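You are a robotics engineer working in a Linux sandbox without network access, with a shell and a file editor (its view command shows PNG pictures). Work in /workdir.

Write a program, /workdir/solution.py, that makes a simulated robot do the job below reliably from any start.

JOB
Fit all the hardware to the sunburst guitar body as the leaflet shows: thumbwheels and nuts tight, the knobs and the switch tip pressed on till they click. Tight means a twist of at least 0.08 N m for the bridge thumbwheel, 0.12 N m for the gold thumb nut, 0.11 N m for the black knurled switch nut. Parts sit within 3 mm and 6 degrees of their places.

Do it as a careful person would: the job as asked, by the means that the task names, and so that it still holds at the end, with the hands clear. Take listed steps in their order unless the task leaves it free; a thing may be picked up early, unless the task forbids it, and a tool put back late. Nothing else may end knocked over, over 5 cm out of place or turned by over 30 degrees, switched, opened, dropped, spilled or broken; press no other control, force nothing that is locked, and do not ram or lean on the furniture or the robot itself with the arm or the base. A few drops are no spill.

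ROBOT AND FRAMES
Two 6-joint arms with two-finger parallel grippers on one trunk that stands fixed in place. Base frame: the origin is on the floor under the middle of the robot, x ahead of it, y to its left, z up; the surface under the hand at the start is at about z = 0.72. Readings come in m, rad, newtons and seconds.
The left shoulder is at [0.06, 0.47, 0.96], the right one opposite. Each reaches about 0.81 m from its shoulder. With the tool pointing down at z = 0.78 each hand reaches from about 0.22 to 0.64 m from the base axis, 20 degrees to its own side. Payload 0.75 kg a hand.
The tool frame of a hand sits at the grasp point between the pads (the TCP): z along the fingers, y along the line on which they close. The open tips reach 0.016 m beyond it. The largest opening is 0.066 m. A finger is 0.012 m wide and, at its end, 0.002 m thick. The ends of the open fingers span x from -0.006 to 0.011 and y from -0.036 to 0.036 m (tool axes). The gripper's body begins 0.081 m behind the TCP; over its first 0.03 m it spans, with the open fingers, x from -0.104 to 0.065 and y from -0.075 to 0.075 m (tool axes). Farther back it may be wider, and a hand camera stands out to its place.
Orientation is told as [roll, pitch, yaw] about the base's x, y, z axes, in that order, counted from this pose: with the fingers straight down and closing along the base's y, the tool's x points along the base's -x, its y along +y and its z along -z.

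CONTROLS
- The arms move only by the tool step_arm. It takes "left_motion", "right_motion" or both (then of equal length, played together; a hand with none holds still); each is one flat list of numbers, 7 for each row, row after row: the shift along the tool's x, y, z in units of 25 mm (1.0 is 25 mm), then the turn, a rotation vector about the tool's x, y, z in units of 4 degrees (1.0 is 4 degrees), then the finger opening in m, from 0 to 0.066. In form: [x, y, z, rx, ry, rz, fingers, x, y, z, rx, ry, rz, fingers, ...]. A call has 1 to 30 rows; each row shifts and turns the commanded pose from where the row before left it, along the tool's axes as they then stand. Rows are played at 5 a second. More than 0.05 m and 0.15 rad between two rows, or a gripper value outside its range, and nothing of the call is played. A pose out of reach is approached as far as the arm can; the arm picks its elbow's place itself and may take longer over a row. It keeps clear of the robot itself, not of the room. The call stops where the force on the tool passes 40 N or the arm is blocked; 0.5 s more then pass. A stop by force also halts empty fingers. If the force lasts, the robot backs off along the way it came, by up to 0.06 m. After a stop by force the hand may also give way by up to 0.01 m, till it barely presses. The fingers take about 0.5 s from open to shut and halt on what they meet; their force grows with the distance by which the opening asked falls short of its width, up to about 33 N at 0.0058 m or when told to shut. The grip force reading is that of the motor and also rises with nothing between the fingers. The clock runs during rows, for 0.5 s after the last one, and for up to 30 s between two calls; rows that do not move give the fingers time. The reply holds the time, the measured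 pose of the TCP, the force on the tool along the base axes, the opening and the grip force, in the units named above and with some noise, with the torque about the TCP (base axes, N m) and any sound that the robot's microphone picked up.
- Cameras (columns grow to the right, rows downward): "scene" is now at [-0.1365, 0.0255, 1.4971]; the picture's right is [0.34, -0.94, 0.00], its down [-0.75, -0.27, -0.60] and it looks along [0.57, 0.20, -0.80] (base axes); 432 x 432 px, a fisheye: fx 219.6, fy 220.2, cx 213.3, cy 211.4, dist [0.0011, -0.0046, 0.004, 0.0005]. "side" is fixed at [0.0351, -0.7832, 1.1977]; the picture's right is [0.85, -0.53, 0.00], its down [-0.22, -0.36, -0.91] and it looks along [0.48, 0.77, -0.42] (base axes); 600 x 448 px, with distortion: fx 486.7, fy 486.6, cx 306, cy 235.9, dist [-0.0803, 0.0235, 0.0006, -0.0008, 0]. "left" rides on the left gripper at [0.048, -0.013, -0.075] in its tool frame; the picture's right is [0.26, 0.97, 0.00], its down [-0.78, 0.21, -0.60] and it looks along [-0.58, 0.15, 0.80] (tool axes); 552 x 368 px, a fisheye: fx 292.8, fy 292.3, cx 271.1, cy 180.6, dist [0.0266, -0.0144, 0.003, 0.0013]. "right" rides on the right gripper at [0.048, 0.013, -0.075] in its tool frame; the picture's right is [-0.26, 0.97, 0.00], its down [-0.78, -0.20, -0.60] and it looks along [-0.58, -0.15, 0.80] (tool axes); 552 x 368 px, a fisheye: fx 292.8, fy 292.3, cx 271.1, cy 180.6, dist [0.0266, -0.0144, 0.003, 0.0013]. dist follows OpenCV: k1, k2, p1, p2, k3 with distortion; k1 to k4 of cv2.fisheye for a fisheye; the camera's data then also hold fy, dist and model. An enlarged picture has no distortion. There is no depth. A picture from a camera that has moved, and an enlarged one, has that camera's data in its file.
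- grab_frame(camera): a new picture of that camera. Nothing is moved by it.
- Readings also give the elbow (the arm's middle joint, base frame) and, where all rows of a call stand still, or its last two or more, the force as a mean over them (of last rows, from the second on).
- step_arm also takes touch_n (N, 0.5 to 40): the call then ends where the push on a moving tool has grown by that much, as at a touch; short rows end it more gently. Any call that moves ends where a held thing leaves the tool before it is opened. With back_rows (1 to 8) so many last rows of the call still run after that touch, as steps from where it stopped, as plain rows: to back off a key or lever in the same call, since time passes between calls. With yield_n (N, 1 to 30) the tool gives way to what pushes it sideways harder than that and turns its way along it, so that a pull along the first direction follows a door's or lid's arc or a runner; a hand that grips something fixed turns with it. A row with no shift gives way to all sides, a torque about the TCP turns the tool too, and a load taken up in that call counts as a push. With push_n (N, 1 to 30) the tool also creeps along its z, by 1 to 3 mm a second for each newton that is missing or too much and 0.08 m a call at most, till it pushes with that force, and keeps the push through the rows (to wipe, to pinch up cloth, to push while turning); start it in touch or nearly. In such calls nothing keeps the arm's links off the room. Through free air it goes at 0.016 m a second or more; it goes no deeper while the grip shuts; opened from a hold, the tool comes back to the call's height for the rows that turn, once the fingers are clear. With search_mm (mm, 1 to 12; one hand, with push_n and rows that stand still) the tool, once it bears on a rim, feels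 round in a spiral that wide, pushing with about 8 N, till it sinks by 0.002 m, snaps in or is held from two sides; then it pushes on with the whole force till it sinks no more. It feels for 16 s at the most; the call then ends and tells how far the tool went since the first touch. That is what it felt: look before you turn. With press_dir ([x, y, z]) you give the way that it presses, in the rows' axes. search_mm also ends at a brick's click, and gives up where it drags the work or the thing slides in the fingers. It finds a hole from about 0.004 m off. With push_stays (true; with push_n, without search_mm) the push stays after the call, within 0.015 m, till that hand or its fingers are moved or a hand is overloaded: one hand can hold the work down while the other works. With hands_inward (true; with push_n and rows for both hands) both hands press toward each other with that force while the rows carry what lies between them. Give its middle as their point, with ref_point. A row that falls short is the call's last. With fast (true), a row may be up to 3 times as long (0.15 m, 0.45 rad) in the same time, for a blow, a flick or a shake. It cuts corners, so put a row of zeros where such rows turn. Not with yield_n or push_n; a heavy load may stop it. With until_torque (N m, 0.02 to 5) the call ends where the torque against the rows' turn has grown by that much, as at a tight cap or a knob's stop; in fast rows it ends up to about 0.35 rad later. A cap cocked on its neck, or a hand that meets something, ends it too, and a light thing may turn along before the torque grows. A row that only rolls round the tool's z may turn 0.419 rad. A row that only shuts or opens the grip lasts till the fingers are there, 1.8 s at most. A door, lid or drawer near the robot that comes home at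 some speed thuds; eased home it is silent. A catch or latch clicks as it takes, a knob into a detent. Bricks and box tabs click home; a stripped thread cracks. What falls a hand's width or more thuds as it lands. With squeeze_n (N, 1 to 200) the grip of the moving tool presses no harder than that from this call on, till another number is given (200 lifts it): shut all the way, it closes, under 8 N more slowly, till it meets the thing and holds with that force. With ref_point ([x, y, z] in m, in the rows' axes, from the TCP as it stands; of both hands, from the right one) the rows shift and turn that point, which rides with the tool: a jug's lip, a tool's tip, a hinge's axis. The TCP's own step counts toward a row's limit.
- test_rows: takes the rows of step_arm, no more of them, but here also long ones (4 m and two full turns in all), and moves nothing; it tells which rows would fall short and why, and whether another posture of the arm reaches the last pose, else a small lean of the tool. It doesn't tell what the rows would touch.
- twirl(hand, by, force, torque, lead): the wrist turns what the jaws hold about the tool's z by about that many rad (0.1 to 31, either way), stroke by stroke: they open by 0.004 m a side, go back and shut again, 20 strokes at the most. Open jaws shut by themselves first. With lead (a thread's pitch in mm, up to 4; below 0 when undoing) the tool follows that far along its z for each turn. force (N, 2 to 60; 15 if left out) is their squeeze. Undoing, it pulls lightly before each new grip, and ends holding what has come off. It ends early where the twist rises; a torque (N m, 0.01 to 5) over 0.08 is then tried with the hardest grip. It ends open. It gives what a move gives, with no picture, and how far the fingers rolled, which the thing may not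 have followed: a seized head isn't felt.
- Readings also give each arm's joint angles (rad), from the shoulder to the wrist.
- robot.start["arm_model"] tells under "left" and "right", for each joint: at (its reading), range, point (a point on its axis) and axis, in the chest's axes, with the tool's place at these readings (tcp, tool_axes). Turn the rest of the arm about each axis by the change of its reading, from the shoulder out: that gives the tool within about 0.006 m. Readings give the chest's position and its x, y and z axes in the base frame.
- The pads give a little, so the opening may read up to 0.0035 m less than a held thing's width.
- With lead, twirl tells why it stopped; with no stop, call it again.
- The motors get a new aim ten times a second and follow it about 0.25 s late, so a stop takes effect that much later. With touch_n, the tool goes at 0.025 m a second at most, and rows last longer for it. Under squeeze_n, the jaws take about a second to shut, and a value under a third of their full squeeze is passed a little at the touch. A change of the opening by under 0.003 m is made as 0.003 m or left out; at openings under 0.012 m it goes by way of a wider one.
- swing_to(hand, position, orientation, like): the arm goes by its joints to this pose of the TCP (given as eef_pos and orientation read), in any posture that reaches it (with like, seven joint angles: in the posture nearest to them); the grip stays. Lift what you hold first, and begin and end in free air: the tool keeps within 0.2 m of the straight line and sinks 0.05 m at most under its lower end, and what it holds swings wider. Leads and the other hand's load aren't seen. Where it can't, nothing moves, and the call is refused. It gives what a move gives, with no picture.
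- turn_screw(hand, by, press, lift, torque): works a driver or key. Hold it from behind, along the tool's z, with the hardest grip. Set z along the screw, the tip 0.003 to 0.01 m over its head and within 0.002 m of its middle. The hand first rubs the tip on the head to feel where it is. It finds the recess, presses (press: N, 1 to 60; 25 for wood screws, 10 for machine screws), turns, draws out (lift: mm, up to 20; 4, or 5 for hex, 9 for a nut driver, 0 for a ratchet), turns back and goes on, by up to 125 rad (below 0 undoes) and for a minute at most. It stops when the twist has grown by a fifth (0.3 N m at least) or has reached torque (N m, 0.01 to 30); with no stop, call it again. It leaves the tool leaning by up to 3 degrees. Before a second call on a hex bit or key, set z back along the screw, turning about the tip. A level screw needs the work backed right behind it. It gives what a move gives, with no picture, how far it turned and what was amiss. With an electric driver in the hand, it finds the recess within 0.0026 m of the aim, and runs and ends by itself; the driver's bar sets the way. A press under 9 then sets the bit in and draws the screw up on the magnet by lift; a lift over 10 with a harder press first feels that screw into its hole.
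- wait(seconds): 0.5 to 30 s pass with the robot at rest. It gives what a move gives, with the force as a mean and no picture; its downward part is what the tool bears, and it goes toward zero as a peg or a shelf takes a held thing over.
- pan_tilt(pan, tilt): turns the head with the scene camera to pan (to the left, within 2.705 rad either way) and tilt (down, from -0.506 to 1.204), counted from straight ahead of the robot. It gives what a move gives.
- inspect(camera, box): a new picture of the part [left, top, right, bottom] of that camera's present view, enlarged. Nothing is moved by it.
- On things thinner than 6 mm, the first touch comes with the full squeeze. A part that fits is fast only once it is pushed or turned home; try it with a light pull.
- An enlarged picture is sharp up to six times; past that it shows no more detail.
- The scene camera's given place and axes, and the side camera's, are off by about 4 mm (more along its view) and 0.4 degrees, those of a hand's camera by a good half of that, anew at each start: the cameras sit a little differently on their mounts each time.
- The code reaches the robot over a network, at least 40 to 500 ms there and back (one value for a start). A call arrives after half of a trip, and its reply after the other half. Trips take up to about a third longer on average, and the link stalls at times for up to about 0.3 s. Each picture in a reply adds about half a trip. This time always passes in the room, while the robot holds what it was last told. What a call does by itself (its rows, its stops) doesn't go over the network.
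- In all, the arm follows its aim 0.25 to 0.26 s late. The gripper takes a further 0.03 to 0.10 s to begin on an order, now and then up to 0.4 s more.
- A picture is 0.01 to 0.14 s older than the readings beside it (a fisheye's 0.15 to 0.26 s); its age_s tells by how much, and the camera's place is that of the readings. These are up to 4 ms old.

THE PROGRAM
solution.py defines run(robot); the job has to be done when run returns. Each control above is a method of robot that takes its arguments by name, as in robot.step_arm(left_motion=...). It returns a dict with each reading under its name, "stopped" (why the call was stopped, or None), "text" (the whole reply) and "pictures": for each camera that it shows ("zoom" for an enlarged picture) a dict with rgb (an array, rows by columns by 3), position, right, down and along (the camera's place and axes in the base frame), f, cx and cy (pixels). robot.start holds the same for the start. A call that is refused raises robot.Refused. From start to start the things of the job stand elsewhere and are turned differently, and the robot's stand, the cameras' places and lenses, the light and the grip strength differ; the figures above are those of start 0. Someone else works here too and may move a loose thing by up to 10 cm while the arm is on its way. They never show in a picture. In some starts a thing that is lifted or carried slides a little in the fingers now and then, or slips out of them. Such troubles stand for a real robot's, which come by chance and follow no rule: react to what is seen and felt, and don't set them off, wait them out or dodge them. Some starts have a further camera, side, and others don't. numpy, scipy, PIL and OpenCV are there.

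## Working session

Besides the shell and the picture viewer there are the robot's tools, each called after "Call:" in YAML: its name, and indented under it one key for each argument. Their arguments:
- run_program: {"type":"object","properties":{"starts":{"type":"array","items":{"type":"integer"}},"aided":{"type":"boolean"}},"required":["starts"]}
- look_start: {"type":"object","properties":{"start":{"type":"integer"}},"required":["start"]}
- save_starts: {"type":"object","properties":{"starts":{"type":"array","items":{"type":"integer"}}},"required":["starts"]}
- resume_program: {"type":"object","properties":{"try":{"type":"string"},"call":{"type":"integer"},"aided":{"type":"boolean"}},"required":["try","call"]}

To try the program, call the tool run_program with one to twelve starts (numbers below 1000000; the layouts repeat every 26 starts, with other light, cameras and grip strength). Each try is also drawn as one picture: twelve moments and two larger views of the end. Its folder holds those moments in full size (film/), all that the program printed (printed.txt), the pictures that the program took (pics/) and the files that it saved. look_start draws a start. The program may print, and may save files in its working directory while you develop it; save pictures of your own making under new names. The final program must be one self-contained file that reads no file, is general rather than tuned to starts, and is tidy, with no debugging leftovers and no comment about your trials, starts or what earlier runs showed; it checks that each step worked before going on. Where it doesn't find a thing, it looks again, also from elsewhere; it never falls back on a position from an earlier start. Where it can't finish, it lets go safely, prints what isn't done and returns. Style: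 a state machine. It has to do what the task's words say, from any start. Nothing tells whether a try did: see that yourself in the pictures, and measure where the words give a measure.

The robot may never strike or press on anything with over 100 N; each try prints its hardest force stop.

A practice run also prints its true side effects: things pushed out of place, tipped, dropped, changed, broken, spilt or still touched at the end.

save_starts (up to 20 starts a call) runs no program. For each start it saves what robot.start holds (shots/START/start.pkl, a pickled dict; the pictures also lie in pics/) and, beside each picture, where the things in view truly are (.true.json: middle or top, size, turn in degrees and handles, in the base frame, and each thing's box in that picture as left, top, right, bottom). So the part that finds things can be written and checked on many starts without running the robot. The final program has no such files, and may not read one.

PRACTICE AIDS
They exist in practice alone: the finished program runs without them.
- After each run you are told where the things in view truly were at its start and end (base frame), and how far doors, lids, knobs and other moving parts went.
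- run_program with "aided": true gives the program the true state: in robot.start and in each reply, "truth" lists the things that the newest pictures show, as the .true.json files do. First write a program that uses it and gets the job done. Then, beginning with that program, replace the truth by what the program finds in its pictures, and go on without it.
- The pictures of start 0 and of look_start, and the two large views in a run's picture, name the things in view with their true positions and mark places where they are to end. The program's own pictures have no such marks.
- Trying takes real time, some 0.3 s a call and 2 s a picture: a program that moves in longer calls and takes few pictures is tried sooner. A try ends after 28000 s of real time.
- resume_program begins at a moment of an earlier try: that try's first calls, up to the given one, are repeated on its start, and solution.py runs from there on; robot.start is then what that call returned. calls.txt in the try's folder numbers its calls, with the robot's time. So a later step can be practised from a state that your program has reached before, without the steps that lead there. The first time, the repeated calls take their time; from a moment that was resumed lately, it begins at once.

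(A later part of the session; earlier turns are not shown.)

```bash
cd /workdir; cat src/a_head.py src/b_geometry.py src/d_models.py
```

```text
"""Fits the hardware to the sunburst guitar body, in the order of the leaflet."""
import enum
import functools
import math

import cv2
import numpy as np

cv2.setNumThreads(1)
MM = 0.001
DEG = math.pi / 180
UP = np.array([0.0, 0.0, 1.0])


class Mishap(Exception):
    """Something did not go as planned."""


# ---------------------------------------------------------------- geometry

def unit(v):
    return v / (np.linalg.norm(v, axis=-1, keepdims=True) + 1e-12)


def dot(a, b):
    return (a * b).sum(-1)


def wrap(angle, period=2 * math.pi):
    return (angle + period / 2) % period - period / 2


def rot(vector):
    return cv2.Rodrigues(np.array(vector, float))[0]


def rot_y(angle):
    c, s = math.cos(angle), math.sin(angle)
    return np.array([[c, 0, s], [0, 1, 0], [-s, 0, c]])


def rot_z(angle):
    c, s = math.cos(angle), math.sin(angle)
    return np.array([[c, -s, 0], [s, c, 0], [0, 0, 1]])


def rotvec(R):
    v = np.array([R[2, 1] - R[1, 2], R[0, 2] - R[2, 0], R[1, 0] - R[0, 1]]) / 2
    s, c = math.sqrt(v @ v), (R[0, 0] + R[1, 1] + R[2, 2] - 1) / 2
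    if c < -0.9:
        return cv2.Rodrigues(np.ascontiguousarray(R[:3, :3]))[0].ravel()
    return v * math.atan2(s, c) / s if s > 1e-12 else v


def pose(R=None, p=None):
    T = np.eye(4)
    if R is not None:
        T[:3, :3] = R
    if p is not None:
        T[:3, 3] = p
    return T


def shift(x=0.0, y=0.0, z=0.0):
    return pose(p=(x, y, z))


def raised(T, height):
    return shift(z=height) @ T


def turned_about(T, point, vector):
    return pose(rot(vector), point) @ shift(*-point) @ T


def inv(T):
    return pose(T[:3, :3].T, -T[:3, 3] @ T[:3, :3])


def carry(T, points):
    return points @ T[:3, :3].T + T[:3, 3]


def nudge(x):
    """The pose for a shift and a rotation vector."""
    return pose(rot(x[3:]), x[:3])


def apart(a, b):
    """Shift and rotation vector from pose a to pose b, in the frame they are given in."""
    return np.r_[b[:3, 3] - a[:3, 3], rotvec(b[:3, :3] @ a[:3, :3].T)]


def between(a, b, share):
    d = apart(a, b) * share
    return pose(rot(d[3:]) @ a[:3, :3], a[:3, 3] + d[:3])


def heading(T):
    return math.atan2(T[1, 0] - T[0, 1], T[0, 0] + T[1, 1])


def lean(T):
    return math.acos(min(1.0, max(-1.0, T[2, 2])))


def spread(shifts, turns):
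    """A covariance from the standard deviations of three shifts (mm) and three turns (degrees)."""
    return np.diag(np.r_[np.ones(3) * shifts * MM, np.ones(3) * turns * DEG] ** 2)


class Chain:
    """Closed-form kinematics of one arm: waist, shoulder, elbow and a three-axis wrist."""

    def __init__(self, model, chest):
        joints = [0, 1, 3, 4, 5, 6]
        points = np.array(model["point"])[joints] + chest
        self.shoulder = points[1]
        self.upper = np.linalg.norm(points[2] - points[1])
        self.fore = np.linalg.norm(points[4] - points[2])
        self.hand = np.linalg.norm(np.array(model["tcp"]) + chest - points[4])
        self.kink = math.atan2(0.05955, 0.3)
        self.range = np.array(model["range"])[joints]

    def forward(self, q):
        waist, a, b = rot_z(q[0]), q[1] + self.kink, q[1] + q[2]
        wrist = waist @ (self.upper * math.sin(a) + self.fore * math.sin(b), 0,
                         self.upper * math.cos(a) + self.fore * math.cos(b))
        R = waist @ rot_y(b) @ rot_z(q[3]) @ rot_y(q[4]) @ rot_z(q[5])
        return pose(R, self.shoulder + wrist + self.hand * R[:, 2])

    def wrist(self, T):
        """The wrist as seen from the shoulder, for one pose of the tool or many."""
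        return T[..., :3, 3] - self.hand * T[..., :3, 2] - self.shoulder

    def stretch(self, T):
        return np.linalg.norm(self.wrist(T), axis=-1)

    def inverse(self, T):
        """Joint angles for one pose of the tool or many; beyond its reach the arm is stretched."""
        x, y, z = np.moveaxis(self.wrist(T), -1, 0)
        out, waist = np.hypot(x, y), np.arctan2(y, x)
        cosine = (out * out + z * z - self.upper ** 2 - self.fore ** 2) / (2 * self.upper * self.fore)
        bend = np.arccos(np.clip(cosine, -1, 0.9999))
        a = np.arctan2(out, z) - np.arctan2(self.fore * np.sin(bend), self.upper + self.fore * np.cos(bend))
        c, s, cw, sw = (turn(angle)[..., None] for angle in (a + bend, waist) for turn in (np.cos, np.sin))
        level, across = cw * T[..., 0, :3] + sw * T[..., 1, :3], cw * T[..., 1, :3] - sw * T[..., 0, :3]
        under, along = c * level - s * T[..., 2, :3], s * level + c * T[..., 2, :3]
        return np.stack([waist, a - self.kink, bend + self.kink, np.arctan2(across[..., 2], under[..., 2]),
                         np.arccos(np.clip(along[..., 2], -1, 1)), np.arctan2(along[..., 1], -along[..., 0])], -1)


# ---------------------------------------------------------------- models (mm)

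WOOD, FELT, LACQUER, DARK, CREAM, GOLD, STEEL, AMBER, WHITE, COPPER = range(10)
COLOURS = {WOOD: ((0.33, 0.78, 0.05), (0.2, 0.3, 0.5)), FELT: ((0.05, 0.05, -0.2), (0.2, 0.3, 0.5)),
           LACQUER: ((1.25, 0.8, -0.1), (0.45, 0.7, 0.5)), DARK: ((0.15, 0.3, -0.23), (0.15, 0.27, 0.17)),
           CREAM: ((0.11, 0.47, 0.18), (0.11, 0.17, 0.11)), GOLD: ((0.55, 1.55, -0.1), (0.25, 0.42, 0.25)),
           STEEL: ((0.16, 0.36, 0.0), (0.15, 0.28, 0.3)), AMBER: ((0.66, 1.45, -0.03), (0.17, 0.33, 0.15)),
           WHITE: ((0.06, 0.21, 0.21), (0.11, 0.17, 0.11)), COPPER: ((0.62, 0.77, -0.19), (0.17, 0.22, 0.14))}
WOOD_RGB = np.array([198.0, 145.0, 87.0])


def colour_likeness(f, colour):
    mean, width = COLOURS[colour]
    off = (f - np.float32(mean)) / np.float32(width)
    return np.exp(-0.5 * dot(off, off)) - 0.3


BOARD_HALF, MAT_HALF, BOARD_THICK, MAT_THICK = (175, 450), (165, 235), 9, 2
NEAR_EDGE, LEAFLET_FOOT = 0.2, 0.205
BODY_TOP, BODY_OFFSET, PEG_HEIGHT = 44.7, (0, 6), 8
BODY_OUTLINE = np.array([
    (-59.7, 222.6), (-77.0, 218.1), (-94.1, 212.6), (-110.1, 204.3), (-125.2, 194.2), (-138.5, 181.7),
    (-149.7, 167.3), (-157.8, 150.9), (-163.1, 133.5), (-165.0, 115.5), (-163.9, 97.1), (-160.3, 78.9),
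    (-154.0, 61.4), (-146.8, 44.1), (-138.2, 27.6), (-129.6, 11.7), (-120.6, -4.6), (-110.0, -19.4),
    (-105.7, -37.5), (-111.1, -55.5), (-117.4, -72.9), (-120.2, -91.4), (-126.9, -108.5), (-135.3, -125.5),
    (-134.5, -144.5), (-130.6, -163.3), (-119.0, -178.4), (-103.1, -189.3), (-81.6, -186.4), (-69.4, -169.2),
    (-61.8, -151.3), (-55.2, -136.4), (-43.7, -128.7), (-28.5, -141.0), (-9.4, -146.0), (9.0, -145.3),
    (27.0, -145.8), (45.1, -143.0), (59.7, -150.3), (69.7, -166.8), (75.2, -184.5), (79.4, -201.9),
    (83.9, -219.5), (90.0, -235.3), (110.5, -245.8), (127.5, -230.2), (135.6, -211.6), (139.6, -192.9),
    (140.9, -174.1), (140.0, -155.3), (137.1, -136.9), (132.0, -119.1), (125.4, -101.8), (119.0, -84.7),
    (113.4, -67.1), (110.6, -49.2), (112.7, -32.0), (117.9, -15.5), (125.4, 0.5), (133.9, 16.6),
    (142.5, 33.0), (150.5, 50.0), (157.5, 67.6), (162.6, 86.0), (165.6, 104.9), (166.1, 124.1),
    (163.8, 143.0), (156.8, 161.9), (140.4, 170.0), (124.7, 165.6), (106.0, 161.7), (86.3, 164.8),
    (69.9, 174.6), (55.9, 186.8), (42.6, 199.2), (28.2, 211.1), (11.9, 219.9), (-5.7, 224.1),
    (-23.8, 225.7), (-41.9, 224.7)])
CAVITIES = ((0, 46.1, 35.5, 19.45), (0, 0, 33.3, 8.1), (0, -46.1, 35.5, 19.45), (0, -106.4, 25, 30))
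CAVITY_DEPTH = 14
JACK_HOLE = (-88.7, 186.3)
POSTS = ((-37.1, 102.0), (37.1, 102.0))
STUDS = ((-41.1, 149.2), (41.1, 149.2))
POTS = ((-88.1, 48.0), (-92.3, 118.8), (-133.5, 75.3), (-131.7, 145.9))
SWITCH = (86.2, -90.9)
ROUND = box_core(0, 0)


def hull_core(points):
    hull = cv2.approxPolyDP(cv2.convexHull(np.float32(points)), 3.0, True)[:, 0].astype(float)
    return hull if cv2.contourArea(np.float32(hull), True) > 0 else hull[::-1]


def depth_in_body(points):
    return np.array([cv2.pointPolygonTest(np.float32(BODY_OUTLINE), (float(x), float(y)), True) for x, y in points])


def board_shape():
    """The work board with its mat; the origin is the middle of the board's top."""
    shape = Shape(step=6.0)
    shape.mark(box_core(*BOARD_HALF), 0, 0, contrast=(0, 0.3, 1))
    shape.mark(box_core(*MAT_HALF), 0, MAT_THICK, contrast=(0, -0.3, -1))
    shape.edges[:, 14:] *= -1
    shape.solid(box_core(*BOARD_HALF), 0, -BOARD_THICK, 0)
    grid = np.mgrid[-160:161:32, -430:431:22].reshape(2, -1).T.astype(float)
    for colour, where in ((WOOD, abs(grid[:, 1]) > MAT_HALF[1] + 8), (FELT, abs(grid[:, 1]) < MAT_HALF[1] - 8)):
        shape.paint(np.c_[grid[where], np.full(where.sum(), 2)], UP, 32 * 22, colour)
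    return shape


def body_shape():
    """The bare guitar body; the origin is the middle of the narrow cavity, on the top."""
    shape = Shape(step=2.5)
    ring = BODY_OUTLINE
    for _ in range(2):
        middle = (9 * (ring + np.roll(ring, -1, 0)) - np.roll(ring, 1, 0) - np.roll(ring, -2, 0)) / 16
        ring = np.stack([ring, middle], 1).reshape(-1, 2)
    along = np.roll(ring, -1, 0) - np.roll(ring, 1, 0)
    shape.rim(np.c_[ring, unit(along)[:, ::-1] * (1, -1), np.linalg.norm(along, axis=1) / 2], 0, 1, 6.0,
              contrast=(-0.3, 0, 1))
    for x, y, half_x, half_y in CAVITIES:
        shape.mark(box_core(half_x, half_y, (x, y)), 0, 0, contrast=(1, 0.3, 0))
    shape.circle(7.25, 0, JACK_HOLE, contrast=(0.5, 0.3, 1))
    grid = np.mgrid[-160:161:20, -240:221:20].reshape(2, -1).T.astype(float)
    grid = grid[(depth_in_body(grid) > 22) & ((abs(grid[:, 0]) > 40) | (grid[:, 1] > 70))]
    shape.paint(np.c_[grid, np.zeros(len(grid))], UP, 400, LACQUER)
    return shape


def body_solids():
    shape = Shape()
    for spans in (((0, 17), (72, 80)), ((56, 73), (16, 17)), ((16, 38), (54, 57)), ((37, 55),)):
        shape.solid(hull_core(np.vstack([BODY_OUTLINE[a:b] for a, b in spans])), 0, MAT_THICK - BODY_TOP, -0.5)
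    return shape.solids


@functools.lru_cache(maxsize=None)
def body_relief(margin):
    """Heights of the body on a grid of 1 mm with the origin at (300, 300), grown sideways by a margin."""
    relief = np.full((600, 600), -2 * BODY_TOP, np.float32)
    cv2.fillPoly(relief, [np.int32(BODY_OUTLINE + 300.5)], 0)
    for x, y, half_x, half_y in CAVITIES:
        cv2.fillPoly(relief, [np.int32(box_core(half_x, half_y, (x, y)) + 300.5)], -CAVITY_DEPTH)
    return cv2.dilate(relief, np.ones((2 * margin + 1,) * 2, np.uint8)) * MM


def fittings_shape():
    """What stands on the bare body: posts, studs, pot shafts and the switch."""
    shape = Shape(step=1.0)
    for at in POSTS:
        shape.cylinder(4.5, 0, 1.8, at=at)
        shape.cylinder(2.5, 1.8, 8.1, at=at, foot=False)
        shape.cylinder(2.0, 8.1, 21.1, at=at, chamfer=0.8, foot=False)
    for at in STUDS:
        shape.cylinder(6.95, 0, 2.7, at=at)
        shape.cylinder(3.0, 2.7, 22.1, at=at, chamfer=1.0, foot=False)
    for at in POTS:
        shape.prism(polygon_core(6.6, 6, at), 0, 0, 1.4)
        shape.cylinder(3.0, 1.4, 13.2, at=at, chamfer=0.7, foot=False)
    shape.cylinder(5.5, 0, 9.1, at=SWITCH, chamfer=1.0)
    shape.cylinder(2.0, 9.1, 23.1, at=SWITCH, chamfer=0.8, foot=False)
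    return shape


def ring_nut_shape(radius, height, bore, side, top):
    shape = Shape(0.8)
    shape.cylinder(radius, 0, height, side, top, hole=(ROUND, bore), mirror=side is None)
    shape.circle(bore, height)
    return shape


def cap_nut_shape():
    shape = Shape(0.8)
    shape.cylinder(7.87, 0, 9, GOLD)
    shape.cylinder(7.4, 9, 10.2, GOLD, GOLD, foot=False)
    shape.circle(3.3, 0, facing=-1)
    return shape


def tip_shape():
    shape = Shape(0.7)
    shape.cylinder(5, 0, 17, CREAM, CREAM, rounding=4.7)
    return shape


def knob_shape(colour):
    shape = Shape(1.0)
    shape.cylinder(11.9, 0, 15.2, colour, colour, rounding=2.9, hole=(ROUND, 6))
    shape.circle(6, 15.3)
    shape.paint_level(ROUND, 6, 15.3, GOLD)
    shape.paint_level(ROUND, 11.9, 0, colour, facing=-1)
    return shape


def jack_shape():
    shape = Shape(1.0)
    shape.cylinder(7, 0, 18, STEEL)
    shape.cylinder(11, 18, 20, None, STEEL)
    shape.cylinder(7.5, 20, 28, STEEL, STEEL, foot=False)
    shape.circle(3.1, 28.2)
    return shape


def bridge_shape():
    shape = Shape(1.4)
    shape.block(45, 7, 5.2, 0.9, 10.2, None, STEEL, chamfer=0.8, mirror=True)
    for end in (-1, 1):
        shape.circle(2.4, 10.2, (end * 37, 0))
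    for i in range(6):
        shape.block(3.8, 2.35, 0.5, 10.2, 14, GOLD, GOLD, ((i - 2.5) * 10.4, 0), rounding=0.5, foot=False)
    return shape


def tailpiece_shape():
    shape = Shape(1.6)
    shape.block(52, 9.5, 7.2, 2, 12, GOLD, GOLD, chamfer=2)
    for end in (-1, 1):
        shape.circle(3.4, 12, (end * 41, 0))
    return shape


def ring_shape():
    shape = Shape(1.6)
    shape.block(44.3, 23.4, 0.6, 0, 8.3, CREAM, CREAM, rounding=0.5, hole=(box_core(35.9, 19.8), 0))
    shape.mark(box_core(34.4, 18.3), 1.5, 8.3)
    shape.solids = []
    for side in (-1, 1):
        shape.solid(box_core(44.3, 1.8, (0, side * 21.6)), 0, 0, 8.3)
        shape.solid(box_core(4.2, 23.4, (side * 40.1, 0)), 0, 0, 8.3)
        for end in (-1, 1):
            shape.circle(1.7, 8.6, (end * 40.1, side * 18))
    return shape


def twin_shape(colour):
    shape = Shape(1.8)
    shape.block(34.7, 18.3, 0.6, 0, 12.3, rounding=0.8, mirror=True)
    for side in (-1, 1):
        shape.block(35, 9.5, 9.2, 12.3, 26.7, colour, colour, (0, side * 9.5), chamfer=0.6)
        for i in range(6):
            shape.circle(2.3, 27, ((i - 2.5) * 10, side * 9.5))
    return shape


def coil_shape():
    shape = Shape(1.5)
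    shape.block(33, 7.8, 0.4, 0, 1.5, rounding=0.3)
    shape.block(32, 7.6, 7.3, 1.5, 24.2, COPPER)
    shape.block(33, 7.8, 0.4, 24.2, 26, None, DARK, rounding=0.3)
    for i in range(6):
        shape.circle(2.25, 26.4, ((i - 2.5) * 10, 0))
    return shape


def cover_shape():
    shape = Shape(1.5)
    shape.block(35.8, 10.65, 3.3, 0, 13.7, WHITE, WHITE, rounding=0.4)
    return shape


# Sections of a finger: z, then its extent in x, and in y from the tip's inner face.
FINGER = ((16.0, -1.8, 8.2, -0.07, 1.6), (-24.0, -16.0, 16.0, 3.9, 19.7), (-42.0, -23.0, 30.0, 5.7, 27.0))


@functools.lru_cache(maxsize=80)
def fingers_shape(gap):
    """Both fingers in the tool's axes, their tips a gap apart."""
    shape = Shape(step=1.0)
    for side in (1, -1):
        tip, root, base = ((np.array([(low, inner, z), (high, inner, z), (high, outer, z), (low, outer, z)])
                            + (0, gap / 2, 0)) * (1, side, 1) for z, low, high, inner, outer in FINGER)
        for near, far in ((tip, root), (root, base), (base, base - (0, 0, 39))):
            normals = unit(np.cross(np.roll(near, -1, 0) - near, near - far)) * side
            shape.solids.append(np.vstack([np.c_[normals, dot(normals, near)], (0, 0, 1, near[0, 2]),
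                                           (0, 0, -1, -far[0, 2])]) * (1, 1, 1, MM))
            for i in range(4 if near is tip else 0):
                shape.line(tip[i], root[i], normals[i - 1], normals[i], contrast=(0, 0, 1))
                shape.line(tip[i], tip[(i + 1) % 4], normals[i], UP, contrast=(0, 0, 1))
    return shape


class Kind:
    """A kind of part: its size, where the fingers take it, and the leans (degrees) in which it can lie."""

    def __init__(self, name, shape, half_x, half_y, height, grip_low, grip_width=None, leans=()):
        self.name, self.shape, self.leans = name, shape, np.array((0, *leans)) * DEG
        self.round = half_x == half_y
        self.half, self.height = np.array([half_x, half_y]) * MM, height * MM
        self.grip_low, self.grip_width = grip_low * MM, (grip_width or 2 * half_y) * MM
        self.middle = np.array([0, 0, self.height / 2])
        self.radius = math.hypot(half_x, height / 2) * MM
        bounds = Shape()
        bounds.solid(*((ROUND, half_x + 0.1) if self.round else (box_core(half_x, half_y), 0)), 0, height)
        self.hull = bounds.solids[0]
        rim = polygon_core(half_x, 12) if self.round else box_core(half_x, half_y)
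        self.corners = np.vstack([np.c_[rim, np.full(len(rim), z)] for z in (0, height)]) * MM
        edges = shape.edges[::2]
        a, b, rounded = edges[:, 6:9], edges[:, 9:12], edges[:, 12:13]
        skin = [edges[:, :3] + rounded * out for out in (a, b, unit(a + b))]
        self.skin = np.unique(np.vstack([*skin, np.zeros(3)]).round(4), axis=0)
        self.colour = np.bincount(shape.patches[:, 7].astype(int), shape.patches[:, 6]).argmax()

    def visible(self, cov):
        """A covariance of the part's pose without the spin, if that does not show."""
        keep = np.r_[np.ones(5), not self.round]
        return cov * np.outer(keep, keep)

    def unusual(self, leaning):
        """A handicap for a lean: the slenderer a part, the likelier it lies on its side."""
        odds = 0.12 * math.log(1.3 * self.half[0] * 2 / self.height)
        return max(0.0, odds if leaning > 0.8 else 0.05 if leaning > 0.2 else -3 * odds)


KINDS = {kind.name: kind for kind in (
    Kind("pickup ring", ring_shape(), 44.3, 23.4, 8.3, 1.8),
    Kind("cream pickup", twin_shape(CREAM), 35, 19, 26.7, 19.5),
    Kind("black pickup", twin_shape(DARK), 35, 19, 26.7, 19.5),
    Kind("tailpiece", tailpiece_shape(), 52, 9.5, 12, 2.5),
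    Kind("coil cover", cover_shape(), 35.8, 10.65, 13.7, 4),
    Kind("copper coil", coil_shape(), 33, 7.8, 26, 18),
    Kind("bridge", bridge_shape(), 45, 7, 14, 2),
    Kind("washer", ring_nut_shape(17, 1.6, 5.9, CREAM, CREAM), 17, 17, 1.6, -1.8),
    Kind("black knob", knob_shape(DARK), 11.9, 11.9, 15.2, 3, leans=(90, 180)),
    Kind("amber knob", knob_shape(AMBER), 11.9, 11.9, 15.2, 3, leans=(90, 180)),
    Kind("jack", jack_shape(), 11, 11, 28, 21.2, 15, leans=(77.5, 180)),
    Kind("thumb nut", cap_nut_shape(), 7.9, 7.9, 12, 2, leans=(90, 180)),
    Kind("switch nut", ring_nut_shape(8.15, 6, 5.8, DARK, DARK), 8.15, 8.15, 6, 1.3, leans=(90,)),
    Kind("thumbwheel", ring_nut_shape(9.05, 6.1, 2.8, None, STEEL), 9.05, 9.05, 6.1, 1.3, leans=(90,)),
    Kind("switch tip", tip_shape(), 5, 5, 17, 3, leans=(90,)))}
COUNTS = {name: 1 + (name in ("pickup ring", "black knob", "amber knob", "thumb nut", "thumbwheel")) for name in KINDS}


class Part:
    """A piece of hardware. Its pose is kept in the frame of what bears it: board, body or a hand."""

    def __init__(self, kind, parent, local, find):
        self.kind, self.parent, self.local, self.find = kind, parent, local, find
        self.fitted, self.quality = False, 0.0
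```

```bash
cd /workdir; cat src/g_arm.py src/j_plan.py
```

```text
# ---------------------------------------------------------------- arms

SIDES = ("left", "right")
DOWN = np.diag([-1.0, 1.0, -1.0])
OPEN = 0.066


def tool_reading(reply, side):
    roll, pitch, yaw = reply[side + "_orientation"]
    return pose(rot_z(yaw) @ rot_y(pitch) @ rot((roll, 0, 0)) @ DOWN, reply[side + "_eef_pos"])


def hand_pose(point, bearing, tilt=0.0):
    """The tool at a point, its camera looking along a bearing, its fingers leaning that way by tilt."""
    return pose(rot_z(bearing) @ rot_y(-tilt) @ DOWN, point)


class Arm:
    """One arm. Its joints trail their command within a friction band, which the rows make up for.

    aim holds the joint angles that the present command gives in free air; lag is the command's lead on them.
    """

    def __init__(self, robot, world, side):
        self.robot, self.world, self.side, self.chain = robot, world, side, world.chain[side]
        self.joints = self.aim = self.chain.inverse(tool_reading(robot.start, side))
        self.lag, self.opening, self.load, self.heard = np.zeros(6), OPEN, None, ""
        self.note(robot.start)

    def note(self, reply):
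        joints = self.chain.inverse(tool_reading(reply, self.side))
        self.world.moved(self.side, joints - self.joints)
        self.joints = self.world.joints[self.side] = joints
        self.gap = reply[self.side + "_finger_gap"]
        self.heard += "".join(line for line in reply["text"].splitlines() if line.startswith("heard"))
        self.force = np.array(reply[self.side + "_contact_force"])
        self.moment = np.array(reply[self.side + "_moment"])  #D

    def tool(self):
        return self.world.tool(self.side, self.joints)

    def aimed(self):
        return self.world.tool(self.side, self.aim)

    def joints_for(self, T):
        return self.chain.inverse(T) - self.world.offsets(self.side)

    def bearing(self, point):
        return math.atan2(point[1] - self.chain.shoulder[1], point[0] - self.chain.shoulder[0])

    def rows(self, path):
        """Rows that lead the joints through a path, each joint pressed to the edge of its friction band."""
        rows, command = [], self.chain.forward(self.aim + self.lag)
        for goal in path:
            stretch, change = self.chain.stretch(command), goal - self.aim
            band = np.array([2.3, 2 + 21 * stretch, 10 - 11 * stretch, 2.2, 2.4, 2.2]) * 1e-3
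            if change.any():
                self.lag = np.clip(self.lag + band * change * abs(change) / 0.6e-3 ** 2, -band, band)
            self.aim, ahead = goal, self.chain.forward(goal + self.lag)
            step, command = inv(command) @ ahead, ahead
            rows += [*(step[:3, 3] / 0.025), *(rotvec(step) / (4 * DEG)), self.opening]
        return [round(float(value), 5) for value in rows]

    def play(self, path, opening=None, rest=0, touching=False, **options):
        """Runs a path of joint angles; tells whether it was ended by the torque that the options name.

        Unless the hand ends touching something, what it missed the path by is taken as the command's error.
        """
        self.opening = self.opening if opening is None else min(opening, OPEN)
        path, before = list(path) + [path[-1] if len(path) else self.aim] * rest, self.aim
        for first in range(0, len(path), 30):
            state = self.aim, self.lag
            try:
                reply = self.robot.step_arm(**{self.side + "_motion": self.rows(path[first:first + 30])}, **options)
            except self.robot.Refused as refusal:
                self.aim, self.lag = state
                raise Mishap(str(refusal)) from refusal
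            self.note(reply)
            note_play(self, reply, len(path), touching, options)  #D
            if reply["stopped"]:
                self.aim, self.lag = self.joints, np.zeros(6)
                if "until_torque" in options and "torque" in reply["stopped"]:
                    return True
                raise Mishap(reply["stopped"])
        if not touching:
            miss = np.linalg.norm(self.tool()[:3, 3] - self.aimed()[:3, 3])
            short = abs(self.aim - before).max() < 0.08 and miss < 2 * MM
            self.aim = self.aim + (0.6 if short else 1.0) * (self.joints - self.aim)
        if self.load and not self.holds():
            raise Mishap("the part has left the fingers")
        return False

    def holds(self):
        return self.load and self.gap > self.load - 4.5 * MM

    def close_on(self, width, least=None):
        """Shuts the fingers, and checks that they hold something of about that width."""
        self.play([], 0.0, rest=2, touching=True)
        if not (least or width) - 4.5 * MM < self.gap < width + 2.5 * MM:
            raise Mishap("the fingers closed on %.0f mm, not on %.0f mm" % (self.gap / MM, width / MM))
        self.load = least or width

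    def let_go(self, opening):
        self.load = None
        self.play([], opening, rest=1, touching=True)

    @staticmethod
    def shares(a, b, pace):
        """How far along a move each row gets; the last rows are shorter."""
        d = apart(a, b)
        count = max(np.linalg.norm(d[:3]) / pace, np.linalg.norm(d[3:]) / min(0.11, 4 * pace), 1)
        steps = np.ones(math.ceil(count))
        if count > 1.5:
            steps = np.r_[0.5, steps[1:], 0.5, 0.2]
        return np.cumsum(steps) / steps.sum()

    def line(self, goal, pace=0.03, start=None):
        """Joint angles along a straight move of the true tool."""
        start = self.aimed() if start is None else start
        return [self.joints_for(between(start, goal, share)) for share in self.shares(start, goal, pace)]

    def sweep(self, goal, start=None):
        """Joint angles along a move by the joints that neither sinks nor swings out far ahead."""
        start = self.aimed() if start is None else start
        a, b = self.chain.inverse(start), self.chain.inverse(goal)
        fine = [self.chain.forward(a + (b - a) * share) for share in np.linspace(0, 1, 9)]
        steps = np.array([apart(p, q) for p, q in zip(fine, fine[1:])])
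        count = 8 * max(np.linalg.norm(steps[:, :3], axis=1).max() / 0.034, np.linalg.norm(steps[:, 3:], axis=1).max() / 0.115)
        path = []
        for share in self.shares(shift(), shift(count * 0.03), 0.03):
            T = self.chain.forward(a + (b - a) * share)
            T[2, 3] = max(T[2, 3], start[2, 3] + share * (goal[2, 3] - start[2, 3]))
            T[0, 3] = np.clip(T[0, 3], min(start[0, 3], goal[0, 3]), max(start[0, 3], goal[0, 3], 0.5))
            path.append(self.joints_for(T))
        return path

    def go(self, goal, pace=0.03, **options):
        return self.play(self.line(goal, pace), **options)

    def picture(self, box=None):
        reply = self.robot.grab_frame(camera=self.side) if box is None else self.robot.inspect(camera=self.side, box=box)
        view = self.world.view(next(iter(reply["pictures"].values())), self.side, self.gap)
        keep_picture(view, self.world)  #D
        return view


# ---------------------------------------------------------------- planning grasps

REACH, HOVER, STOP_COST, BLOCKED = 0.594, 0.03, 3.0, 20.0
JOINT_MARGINS = np.array([0.1, 0.025, 0.05, 0.1, 0.1, 0.1])
TILTS = np.array([0, 8, 15, 22, 28, 34, 40, 46, 52, -10, -20, -28, -35]) * DEG
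SIDE_TILTS = np.array([48, 55, 61, 75, 90, 105, 120, 135, -45, -60, -75, -90, -105, -120, -135]) * DEG
HAND_BODY = Shape()
HAND_BODY.solid(box_core(86, 75, (-18, 0)), 0, -125, -76)
HAND_CORNERS = np.array([(x, y, z) for x in np.linspace(-104, 68, 5) for y in (-75, 0, 75) for z in (-76, -125)]) * MM
HAND_OUTLINE = np.array([(x, side * y, z) for side in (-1, 1) for x, y, z in (
    (-60, 76, -76), (66, 76, -76), (-114, 72, -115), (40, 72, -115), (-55, 0, -190), (55, 0, -190),
    (-39, 39, -190), (39, 39, -190), (0, 55, -190), (3, 36, 16))]) * MM


@functools.lru_cache(maxsize=80)
def finger_points(gap):
    """Points on the fingers, their tips a gap (mm) apart."""
    sections, points = np.array(FINGER)[::-1], []
    for z in (16, 13, 10, 6, 1, -5, -13, -24, -33, -42, -60):
        low, high, inner, outer = (np.interp(z, sections[:, 0], column) for column in sections[:, 1:].T)
        for y in (inner, outer) if z < 16 else (outer,):
            points += [(x, side * (y + gap / 2), z) for side in (-1, 1)
                       for x in np.linspace(low, high, 4 if z > 0 else 6)]
    return np.array(points) * MM


class Grasp:
    """A way to hold a part: the tool's pose in the part's frame, the width between the fingers, a handicap.

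    Only an exact grasp serves to fit the part; a skewed one may turn it by up to its skew as it shuts.
    """

    def __init__(self, tool, width, handicap=0.0, exact=True, skew=0.0):
        self.tool, self.width, self.handicap, self.exact, self.skew = tool, width, handicap, exact, skew


def skewed_width(kind, skew):
    return kind.grip_width / np.cos(skew) + 12 * MM * abs(np.tan(skew))


@functools.lru_cache(maxsize=None)
def grasps_of(kind):
    """Grasps from above; for a long part also slantwise, for one that can lie also by its side or its ends."""
    grasps, width = [], kind.grip_width
    for tilt in TILTS:
        x = 3.2 + 3.5 * np.clip(tilt / (30 * DEG), -1, 1)
        corner = max((8.2 - x) * math.sin(tilt), (x + 1.8) * math.sin(-tilt))
        tool = hand_pose((0, 0, kind.grip_low + corner * MM), 0, tilt) @ shift(-x * MM, 0, -16 * MM)
        grasps.append(Grasp(tool, width))
        if kind.round:
            continue
        grasps += [Grasp(shift(along * MM) @ tool, width, abs(along) / 12, abs(along) < 15) for along in (-12, 12, -23)]
        for side in (-1, 1) if tilt > 10 * DEG else ():
            if kind.name == "pickup ring":
                grasps.append(Grasp(pose(rot_z(side * math.pi / 2), (40.1 * MM, 0, 0)) @ tool, 8.4 * MM, 2, False))
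                continue
            for skew in (side * 18 * DEG, side * 32 * DEG):
                grasps.append(Grasp(pose(rot_z(skew)) @ tool, skewed_width(kind, skew), 8 * abs(skew), False, skew))
    for tilt in SIDE_TILTS if len(kind.leans) > 1 else ():
        depth = min(kind.half[0] - 1.5 * MM, 5.5 * MM) - 5 * MM * abs(math.cos(tilt))
        exact = abs(tilt) < 70 * DEG
        height = kind.grip_low + 5 * MM * abs(math.sin(tilt)) if exact else min(kind.height / 2, 8.5 * MM)
        tool = hand_pose((depth * np.sign(tilt), 0, height), 0, tilt) @ shift(-3.2 * MM, 0, -16 * MM)
        grasps.append(Grasp(tool, width, 0.3, exact))
    for side in (-1, 1) if len(kind.leans) > 1 else ():
        tool = hand_pose((min(kind.half[0] - 1.5 * MM, 5.5 * MM), 0, kind.height / 2), 0, math.pi / 2)
        grasps.append(Grasp(tool @ pose(rot_z(side * math.pi / 2)) @ shift(-3.2 * MM, 0, -16 * MM), kind.height, 2, False))
    return grasps


def spins(kind, T):
    """The poses of a part that look alike, and by how much each would slope the fingers' closing line."""
    if not kind.round:
        return np.array([T, T @ pose(rot_z(math.pi))]), np.zeros(2)
    level = math.atan2(T[2, 1], T[2, 0])
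    poses = np.array([T @ pose(rot_z(level + turn * DEG)) for turn in range(0, 360, 15)])
    slopes = abs(poses[:, 2, 1])
    return poses[slopes < 0.28], slopes[slopes < 0.28]


def posture_costs(arm, T):
    """How awkward poses of the tool are for an arm; infinite where they are out of its reach."""
    chain, joints = arm.chain, arm.joints_for(T)
    stretch = np.maximum(chain.stretch(T), chain.stretch(raised(T, HOVER)))
    spare = (np.minimum(joints - chain.range[:, 0], chain.range[:, 1] - joints) / JOINT_MARGINS).min(-1)
    tilt = np.arccos(np.clip(-T[..., 2, 2], -1, 1)) / DEG
    cost = (tilt / 25) ** 2 + 0.1 * joints[..., 5] ** 2 + 40 * np.maximum(0, stretch - 0.565) + np.maximum(0, 3 - spare)
    return np.where((0.2 < stretch) & (stretch < REACH) & (spare > 1) & (joints[..., 4] > 0.3) & (tilt < 64), cost, np.inf)


def meets_robot(arm, T):
    """Whether the robot would refuse a pose of the tool as too near its own body."""
    read = arm.chain.forward(arm.joints_for(T))
    points = carry(read, HAND_OUTLINE)
    return read[0, 3] - arm.chain.hand * read[0, 2] < 0.205 or ((points[:, 0] < 0.18) & (points[:, 2] < 0.88)).any()


class Room:
    """What a hand has to keep clear of near a point."""

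    def __init__(self, world, point, but=None):
        self.world, self.things, points = world, Solids(), [carry(world.body(), world.fittings.edges[::12, :3])]
        if np.linalg.norm(point - world.body()[:3, 3]) < 0.3:
            self.things.add(world.fittings.solids, world.body())
        for part in world.parts:
            T = world.pose_of(part)
            if part is not but:
                points.append(carry(T, part.kind.skin[::12]))
                if np.linalg.norm(T[:3, 3] - point) < 0.07 + part.kind.radius:
                    self.things.add([part.kind.hull], T)
        self.points = np.vstack(points)
        self.bulk = Solids().add(HAND_BODY.solids, np.eye(4))

    def cost(self, arm, T, gap):
        """Nothing where the hand has plenty of room, much where it touches a thing, infinite where it cannot be."""
        fingers, corners = carry(T, finger_points(round(gap / MM))), carry(T, HAND_CORNERS)
        points = np.vstack([fingers, corners])
        heights = points[:, 2] - self.world.support(points, 1)
        brushes = heights.min() < 0.2 * MM
        x, _, z = carry(inv(self.world.board()), points).T
        if (brushes and (points[:, 2] - self.world.support(points, -2)).min() < 0.2 * MM
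                or (x - 0.4 * z).max() > LEAFLET_FOOT or T[0, 3] < 0.42 and meets_robot(arm, T)):
            return math.inf
        bulk = min(heights[len(fingers):].min(), self.bulk.distance(carry(inv(T), self.points)).min()) / MM
        room = self.things.distance(fingers).min() / MM
        return (max(0, 5 - room) ** 2 + max(0, 12 - bulk)) / 8 + BLOCKED * ((room < 0.3) + 0.5 * brushes + 2 * (bulk < 0))


class Hold:
    """An arm's grasp on a part in one pose: its cost, the fingers' opening round it, and the ends of a stroke."""

    def __init__(self, cost=math.inf, arm=None, grasp=None, pose=None, gap=None, bearings=None):
        self.cost, self.arm, self.grasp, self.pose, self.gap, self.bearings = cost, arm, grasp, pose, gap, bearings


class Stop:
    """A pose in which a part lies or is to lie, in the frame of the board or the body."""

    def __init__(self, world, part, parent, local, step=None):
        self.world, self.kind, self.parent, self.local, self.step = world, part.kind, parent, local, step
        self.room, self.to_go = Room(world, self.pose()[:3, 3], part), 0.0 if step else math.inf

    def pose(self):
        return self.world.frame(self.parent) @ self.local

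    def holds(self, arm, grasps):
        """The best hold on the part here for each grasp, with its pose in the same frame as this stop's."""
        poses, slopes = spins(self.kind, self.pose())
        costs = posture_costs(arm, poses @ np.array([grasp.tool for grasp in grasps])[:, None])
        holds = []
        for grasp, row in zip(grasps, (2 if self.step else 1) * costs + 8 * slopes):
            if self.step and not grasp.exact or row.min() == math.inf:
                holds.append(Hold())
            else:
                holds.append(self.stroke(arm, grasp) if self.step and self.step.pitch else self.hold(arm, grasp, poses, row))
        return holds

    def hold(self, arm, grasp, poses, costs):
        best = Hold()
        for i in np.argsort(costs):
            for rank, spare in enumerate((6,) if self.step else (12, 7)):
                gap = min(grasp.width + spare * MM, OPEN)
                if costs[i] + 0.8 * rank < best.cost - 0.05 and gap > grasp.width + 5 * MM:
                    cost = costs[i] + 0.8 * rank + self.room.cost(arm, poses[i] @ grasp.tool, gap)
                    if cost < best.cost:
                        best = Hold(cost, arm, grasp, inv(self.world.frame(self.parent)) @ poses[i], gap)
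        return best

    def stroke(self, arm, grasp):
        """The hold at the start of the longest stroke by which a grasp can tighten the part."""
        bearings, gap = np.arange(360, -360, -6) * DEG, grasp.width + 8 * MM
        tools = self.world.body() @ np.array([pose(rot_z(bearing), self.local[:3, 3]) for bearing in bearings[:60]]) @ grasp.tool
        costs = np.tile([cost + (self.room.cost(arm, T, gap) if cost < math.inf else 0)
                         for T, cost in zip(tools, posture_costs(arm, tools))], 2)
        best, run = [], []
        for i, cost in enumerate(costs):
            run = run + [i] if cost < BLOCKED else []
            best = max(best, run, key=len)
        spare = max(0, len(best) - 48) // 2
        best = best[spare:len(best) - spare]
        if len(best) < 5:
            return Hold()
        cost = 1.5 * costs[best].mean() + 0.3 * self.step.turns * 60 / (len(best) - 1)
        return Hold(cost, arm, grasp, pose(rot_z(bearings[best[0]]), self.local[:3, 3]), gap, bearings[[best[0], best[-1]]])


def free_places(world, part, parent, points, poses, count):
    """Stops for a part at the first few points, well apart, where one of its poses finds level and empty ground."""
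    kind, frame, stops, used = part.kind, world.frame(parent), [], []
    taken = Solids().add(world.fittings.solids, world.body())
    for other in world.parts:
        if other is not part:
            taken.add([other.kind.hull], world.pose_of(other))
    hole = carry(world.body(), np.r_[JACK_HOLE, 0] * MM)
    footprint = outline(box_core(*(kind.half - kind.half[1]) / MM), kind.radius / MM if kind.round else kind.half[1] / MM, 6)
    footprint = np.c_[np.vstack([footprint[:, :2], (0, 0)]), np.ones(len(footprint) + 1)] * MM
    for point in points:
        if len(used) < count and all(np.linalg.norm(point - other) > 0.03 for other in used):
            before = len(stops)
            for turn, leaning in poses:
                spots = carry(frame @ pose(rot_z(turn), point), footprint)
                middle = spots[-1] + (spots - spots[-1]) * (1.0 if kind.round else 0.7)
                level = min(world.support(middle + step).min() for step in ball(np.zeros(3), 8 * MM)) > frame[2, 3] - MM
                if level and taken.distance(spots).min() > 13 * MM and np.linalg.norm(spots - hole, axis=1).min() > 15 * MM:
                    stops.append(Stop(world, part, parent, resting(kind, point, turn, leaning)))
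            used += [point] * (len(stops) > before)
    return stops


class Route:
    """The ways of bringing a part to its place: straight, or by setting it down for another hand or grasp."""

    def __init__(self, world, arms, part, step):
        self.world, self.arms, self.part, self.grasps = world, arms, part, grasps_of(part.kind)
        self.goal = Stop(world, part, "body", step.place(step.release), step)
        self.stops, self.table = [self.goal], {}

    def onward(self, arm, but=None):
        """For each grasp, the cost from holding the part in it to having it fitted."""
        for stop in self.stops:
            if (arm, stop) not in self.table:
                self.table[arm, stop] = np.array([hold.cost for hold in stop.holds(arm, self.grasps)])
        costs = [self.table[arm, stop] + stop.to_go for stop in self.stops if stop is not but]
        return np.min(costs, 0) + [grasp.handicap for grasp in self.grasps]

    def add_stops(self):
        """Adds places on the body that both arms reach, and places on the board in front of the nearer arm."""
        world, kind, T = self.world, self.part.kind, self.world.pose_of(self.part)
        away = lambda parent, grid, arm: np.linalg.norm((carry(world.frame(parent), grid) - arm.chain.shoulder)[:, :2], axis=1)
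        upright = [(turn * DEG, 0.0) for turn in ((0,) if kind.round else (0, 30, -30, 90))]
        grid = np.mgrid[-150:151:10, -200:201:10, 0:1].reshape(3, -1).T * MM
        grid = grid[depth_in_body(grid[:, :2] / MM) > 22]
        grid = grid[np.argsort(np.max([away("body", grid, arm) for arm in self.arms], 0))]
        self.stops += free_places(world, self.part, "body", grid, upright, 4)
        arm = min(self.arms, key=lambda arm: abs(arm.chain.shoulder[1] - T[1, 3]))
        grid = np.mgrid[-150:151:12, 270:431:12, 0:1].reshape(3, -1).T * (MM, math.copysign(MM, arm.chain.shoulder[1]), 0)
        grid = grid[np.argsort(abs(away("board", grid, arm) - 0.4) + 0.5 * abs(abs(grid[:, 1]) - 0.35))]
        lying = [(turn * DEG, kind.leans[1]) for turn in range(0, 360, 60) if lean(T) > 0.8 and len(kind.leans) > 1]
        self.stops += free_places(world, self.part, "board", grid, upright + lying, 2)
        for stop in self.stops[1:] * 3:
            stop.to_go = STOP_COST + min((self.onward(arm, stop) + self.table[arm, stop]).min() for arm in self.arms)

    def first_hold(self):
        """The hold by which to pick the part up, or None."""
        start = Stop(self.world, self.part, self.part.parent, self.part.local)
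        holds = [hold for arm in self.arms for hold in start.holds(arm, self.grasps)]
        total = lambda: np.concatenate([self.onward(arm) for arm in self.arms]) + [hold.cost for hold in holds]
        if total().min() > STOP_COST + 2 and len(self.stops) == 1:
            self.add_stops()
        self.cost = total().min()  #D
        return holds[total().argmin()] if total().min() < math.inf else None

    def next_stop(self, arm, grasp, set_down=False):
        """Where an arm that has the part in a grasp should take it, and the hold there; None if there is nowhere."""
        if len(self.stops) == 1 and (set_down or self.goal.holds(arm, [grasp])[0].cost > BLOCKED):
            self.add_stops()
        ways = [(stop, stop.holds(arm, [grasp])[0]) for stop in self.stops[set_down:]]
        ways = [(stop, hold) for stop, hold in ways if hold.cost < math.inf]
        return min(ways, key=lambda way: way[1].cost + min(way[0].to_go, 1e3), default=None)
```

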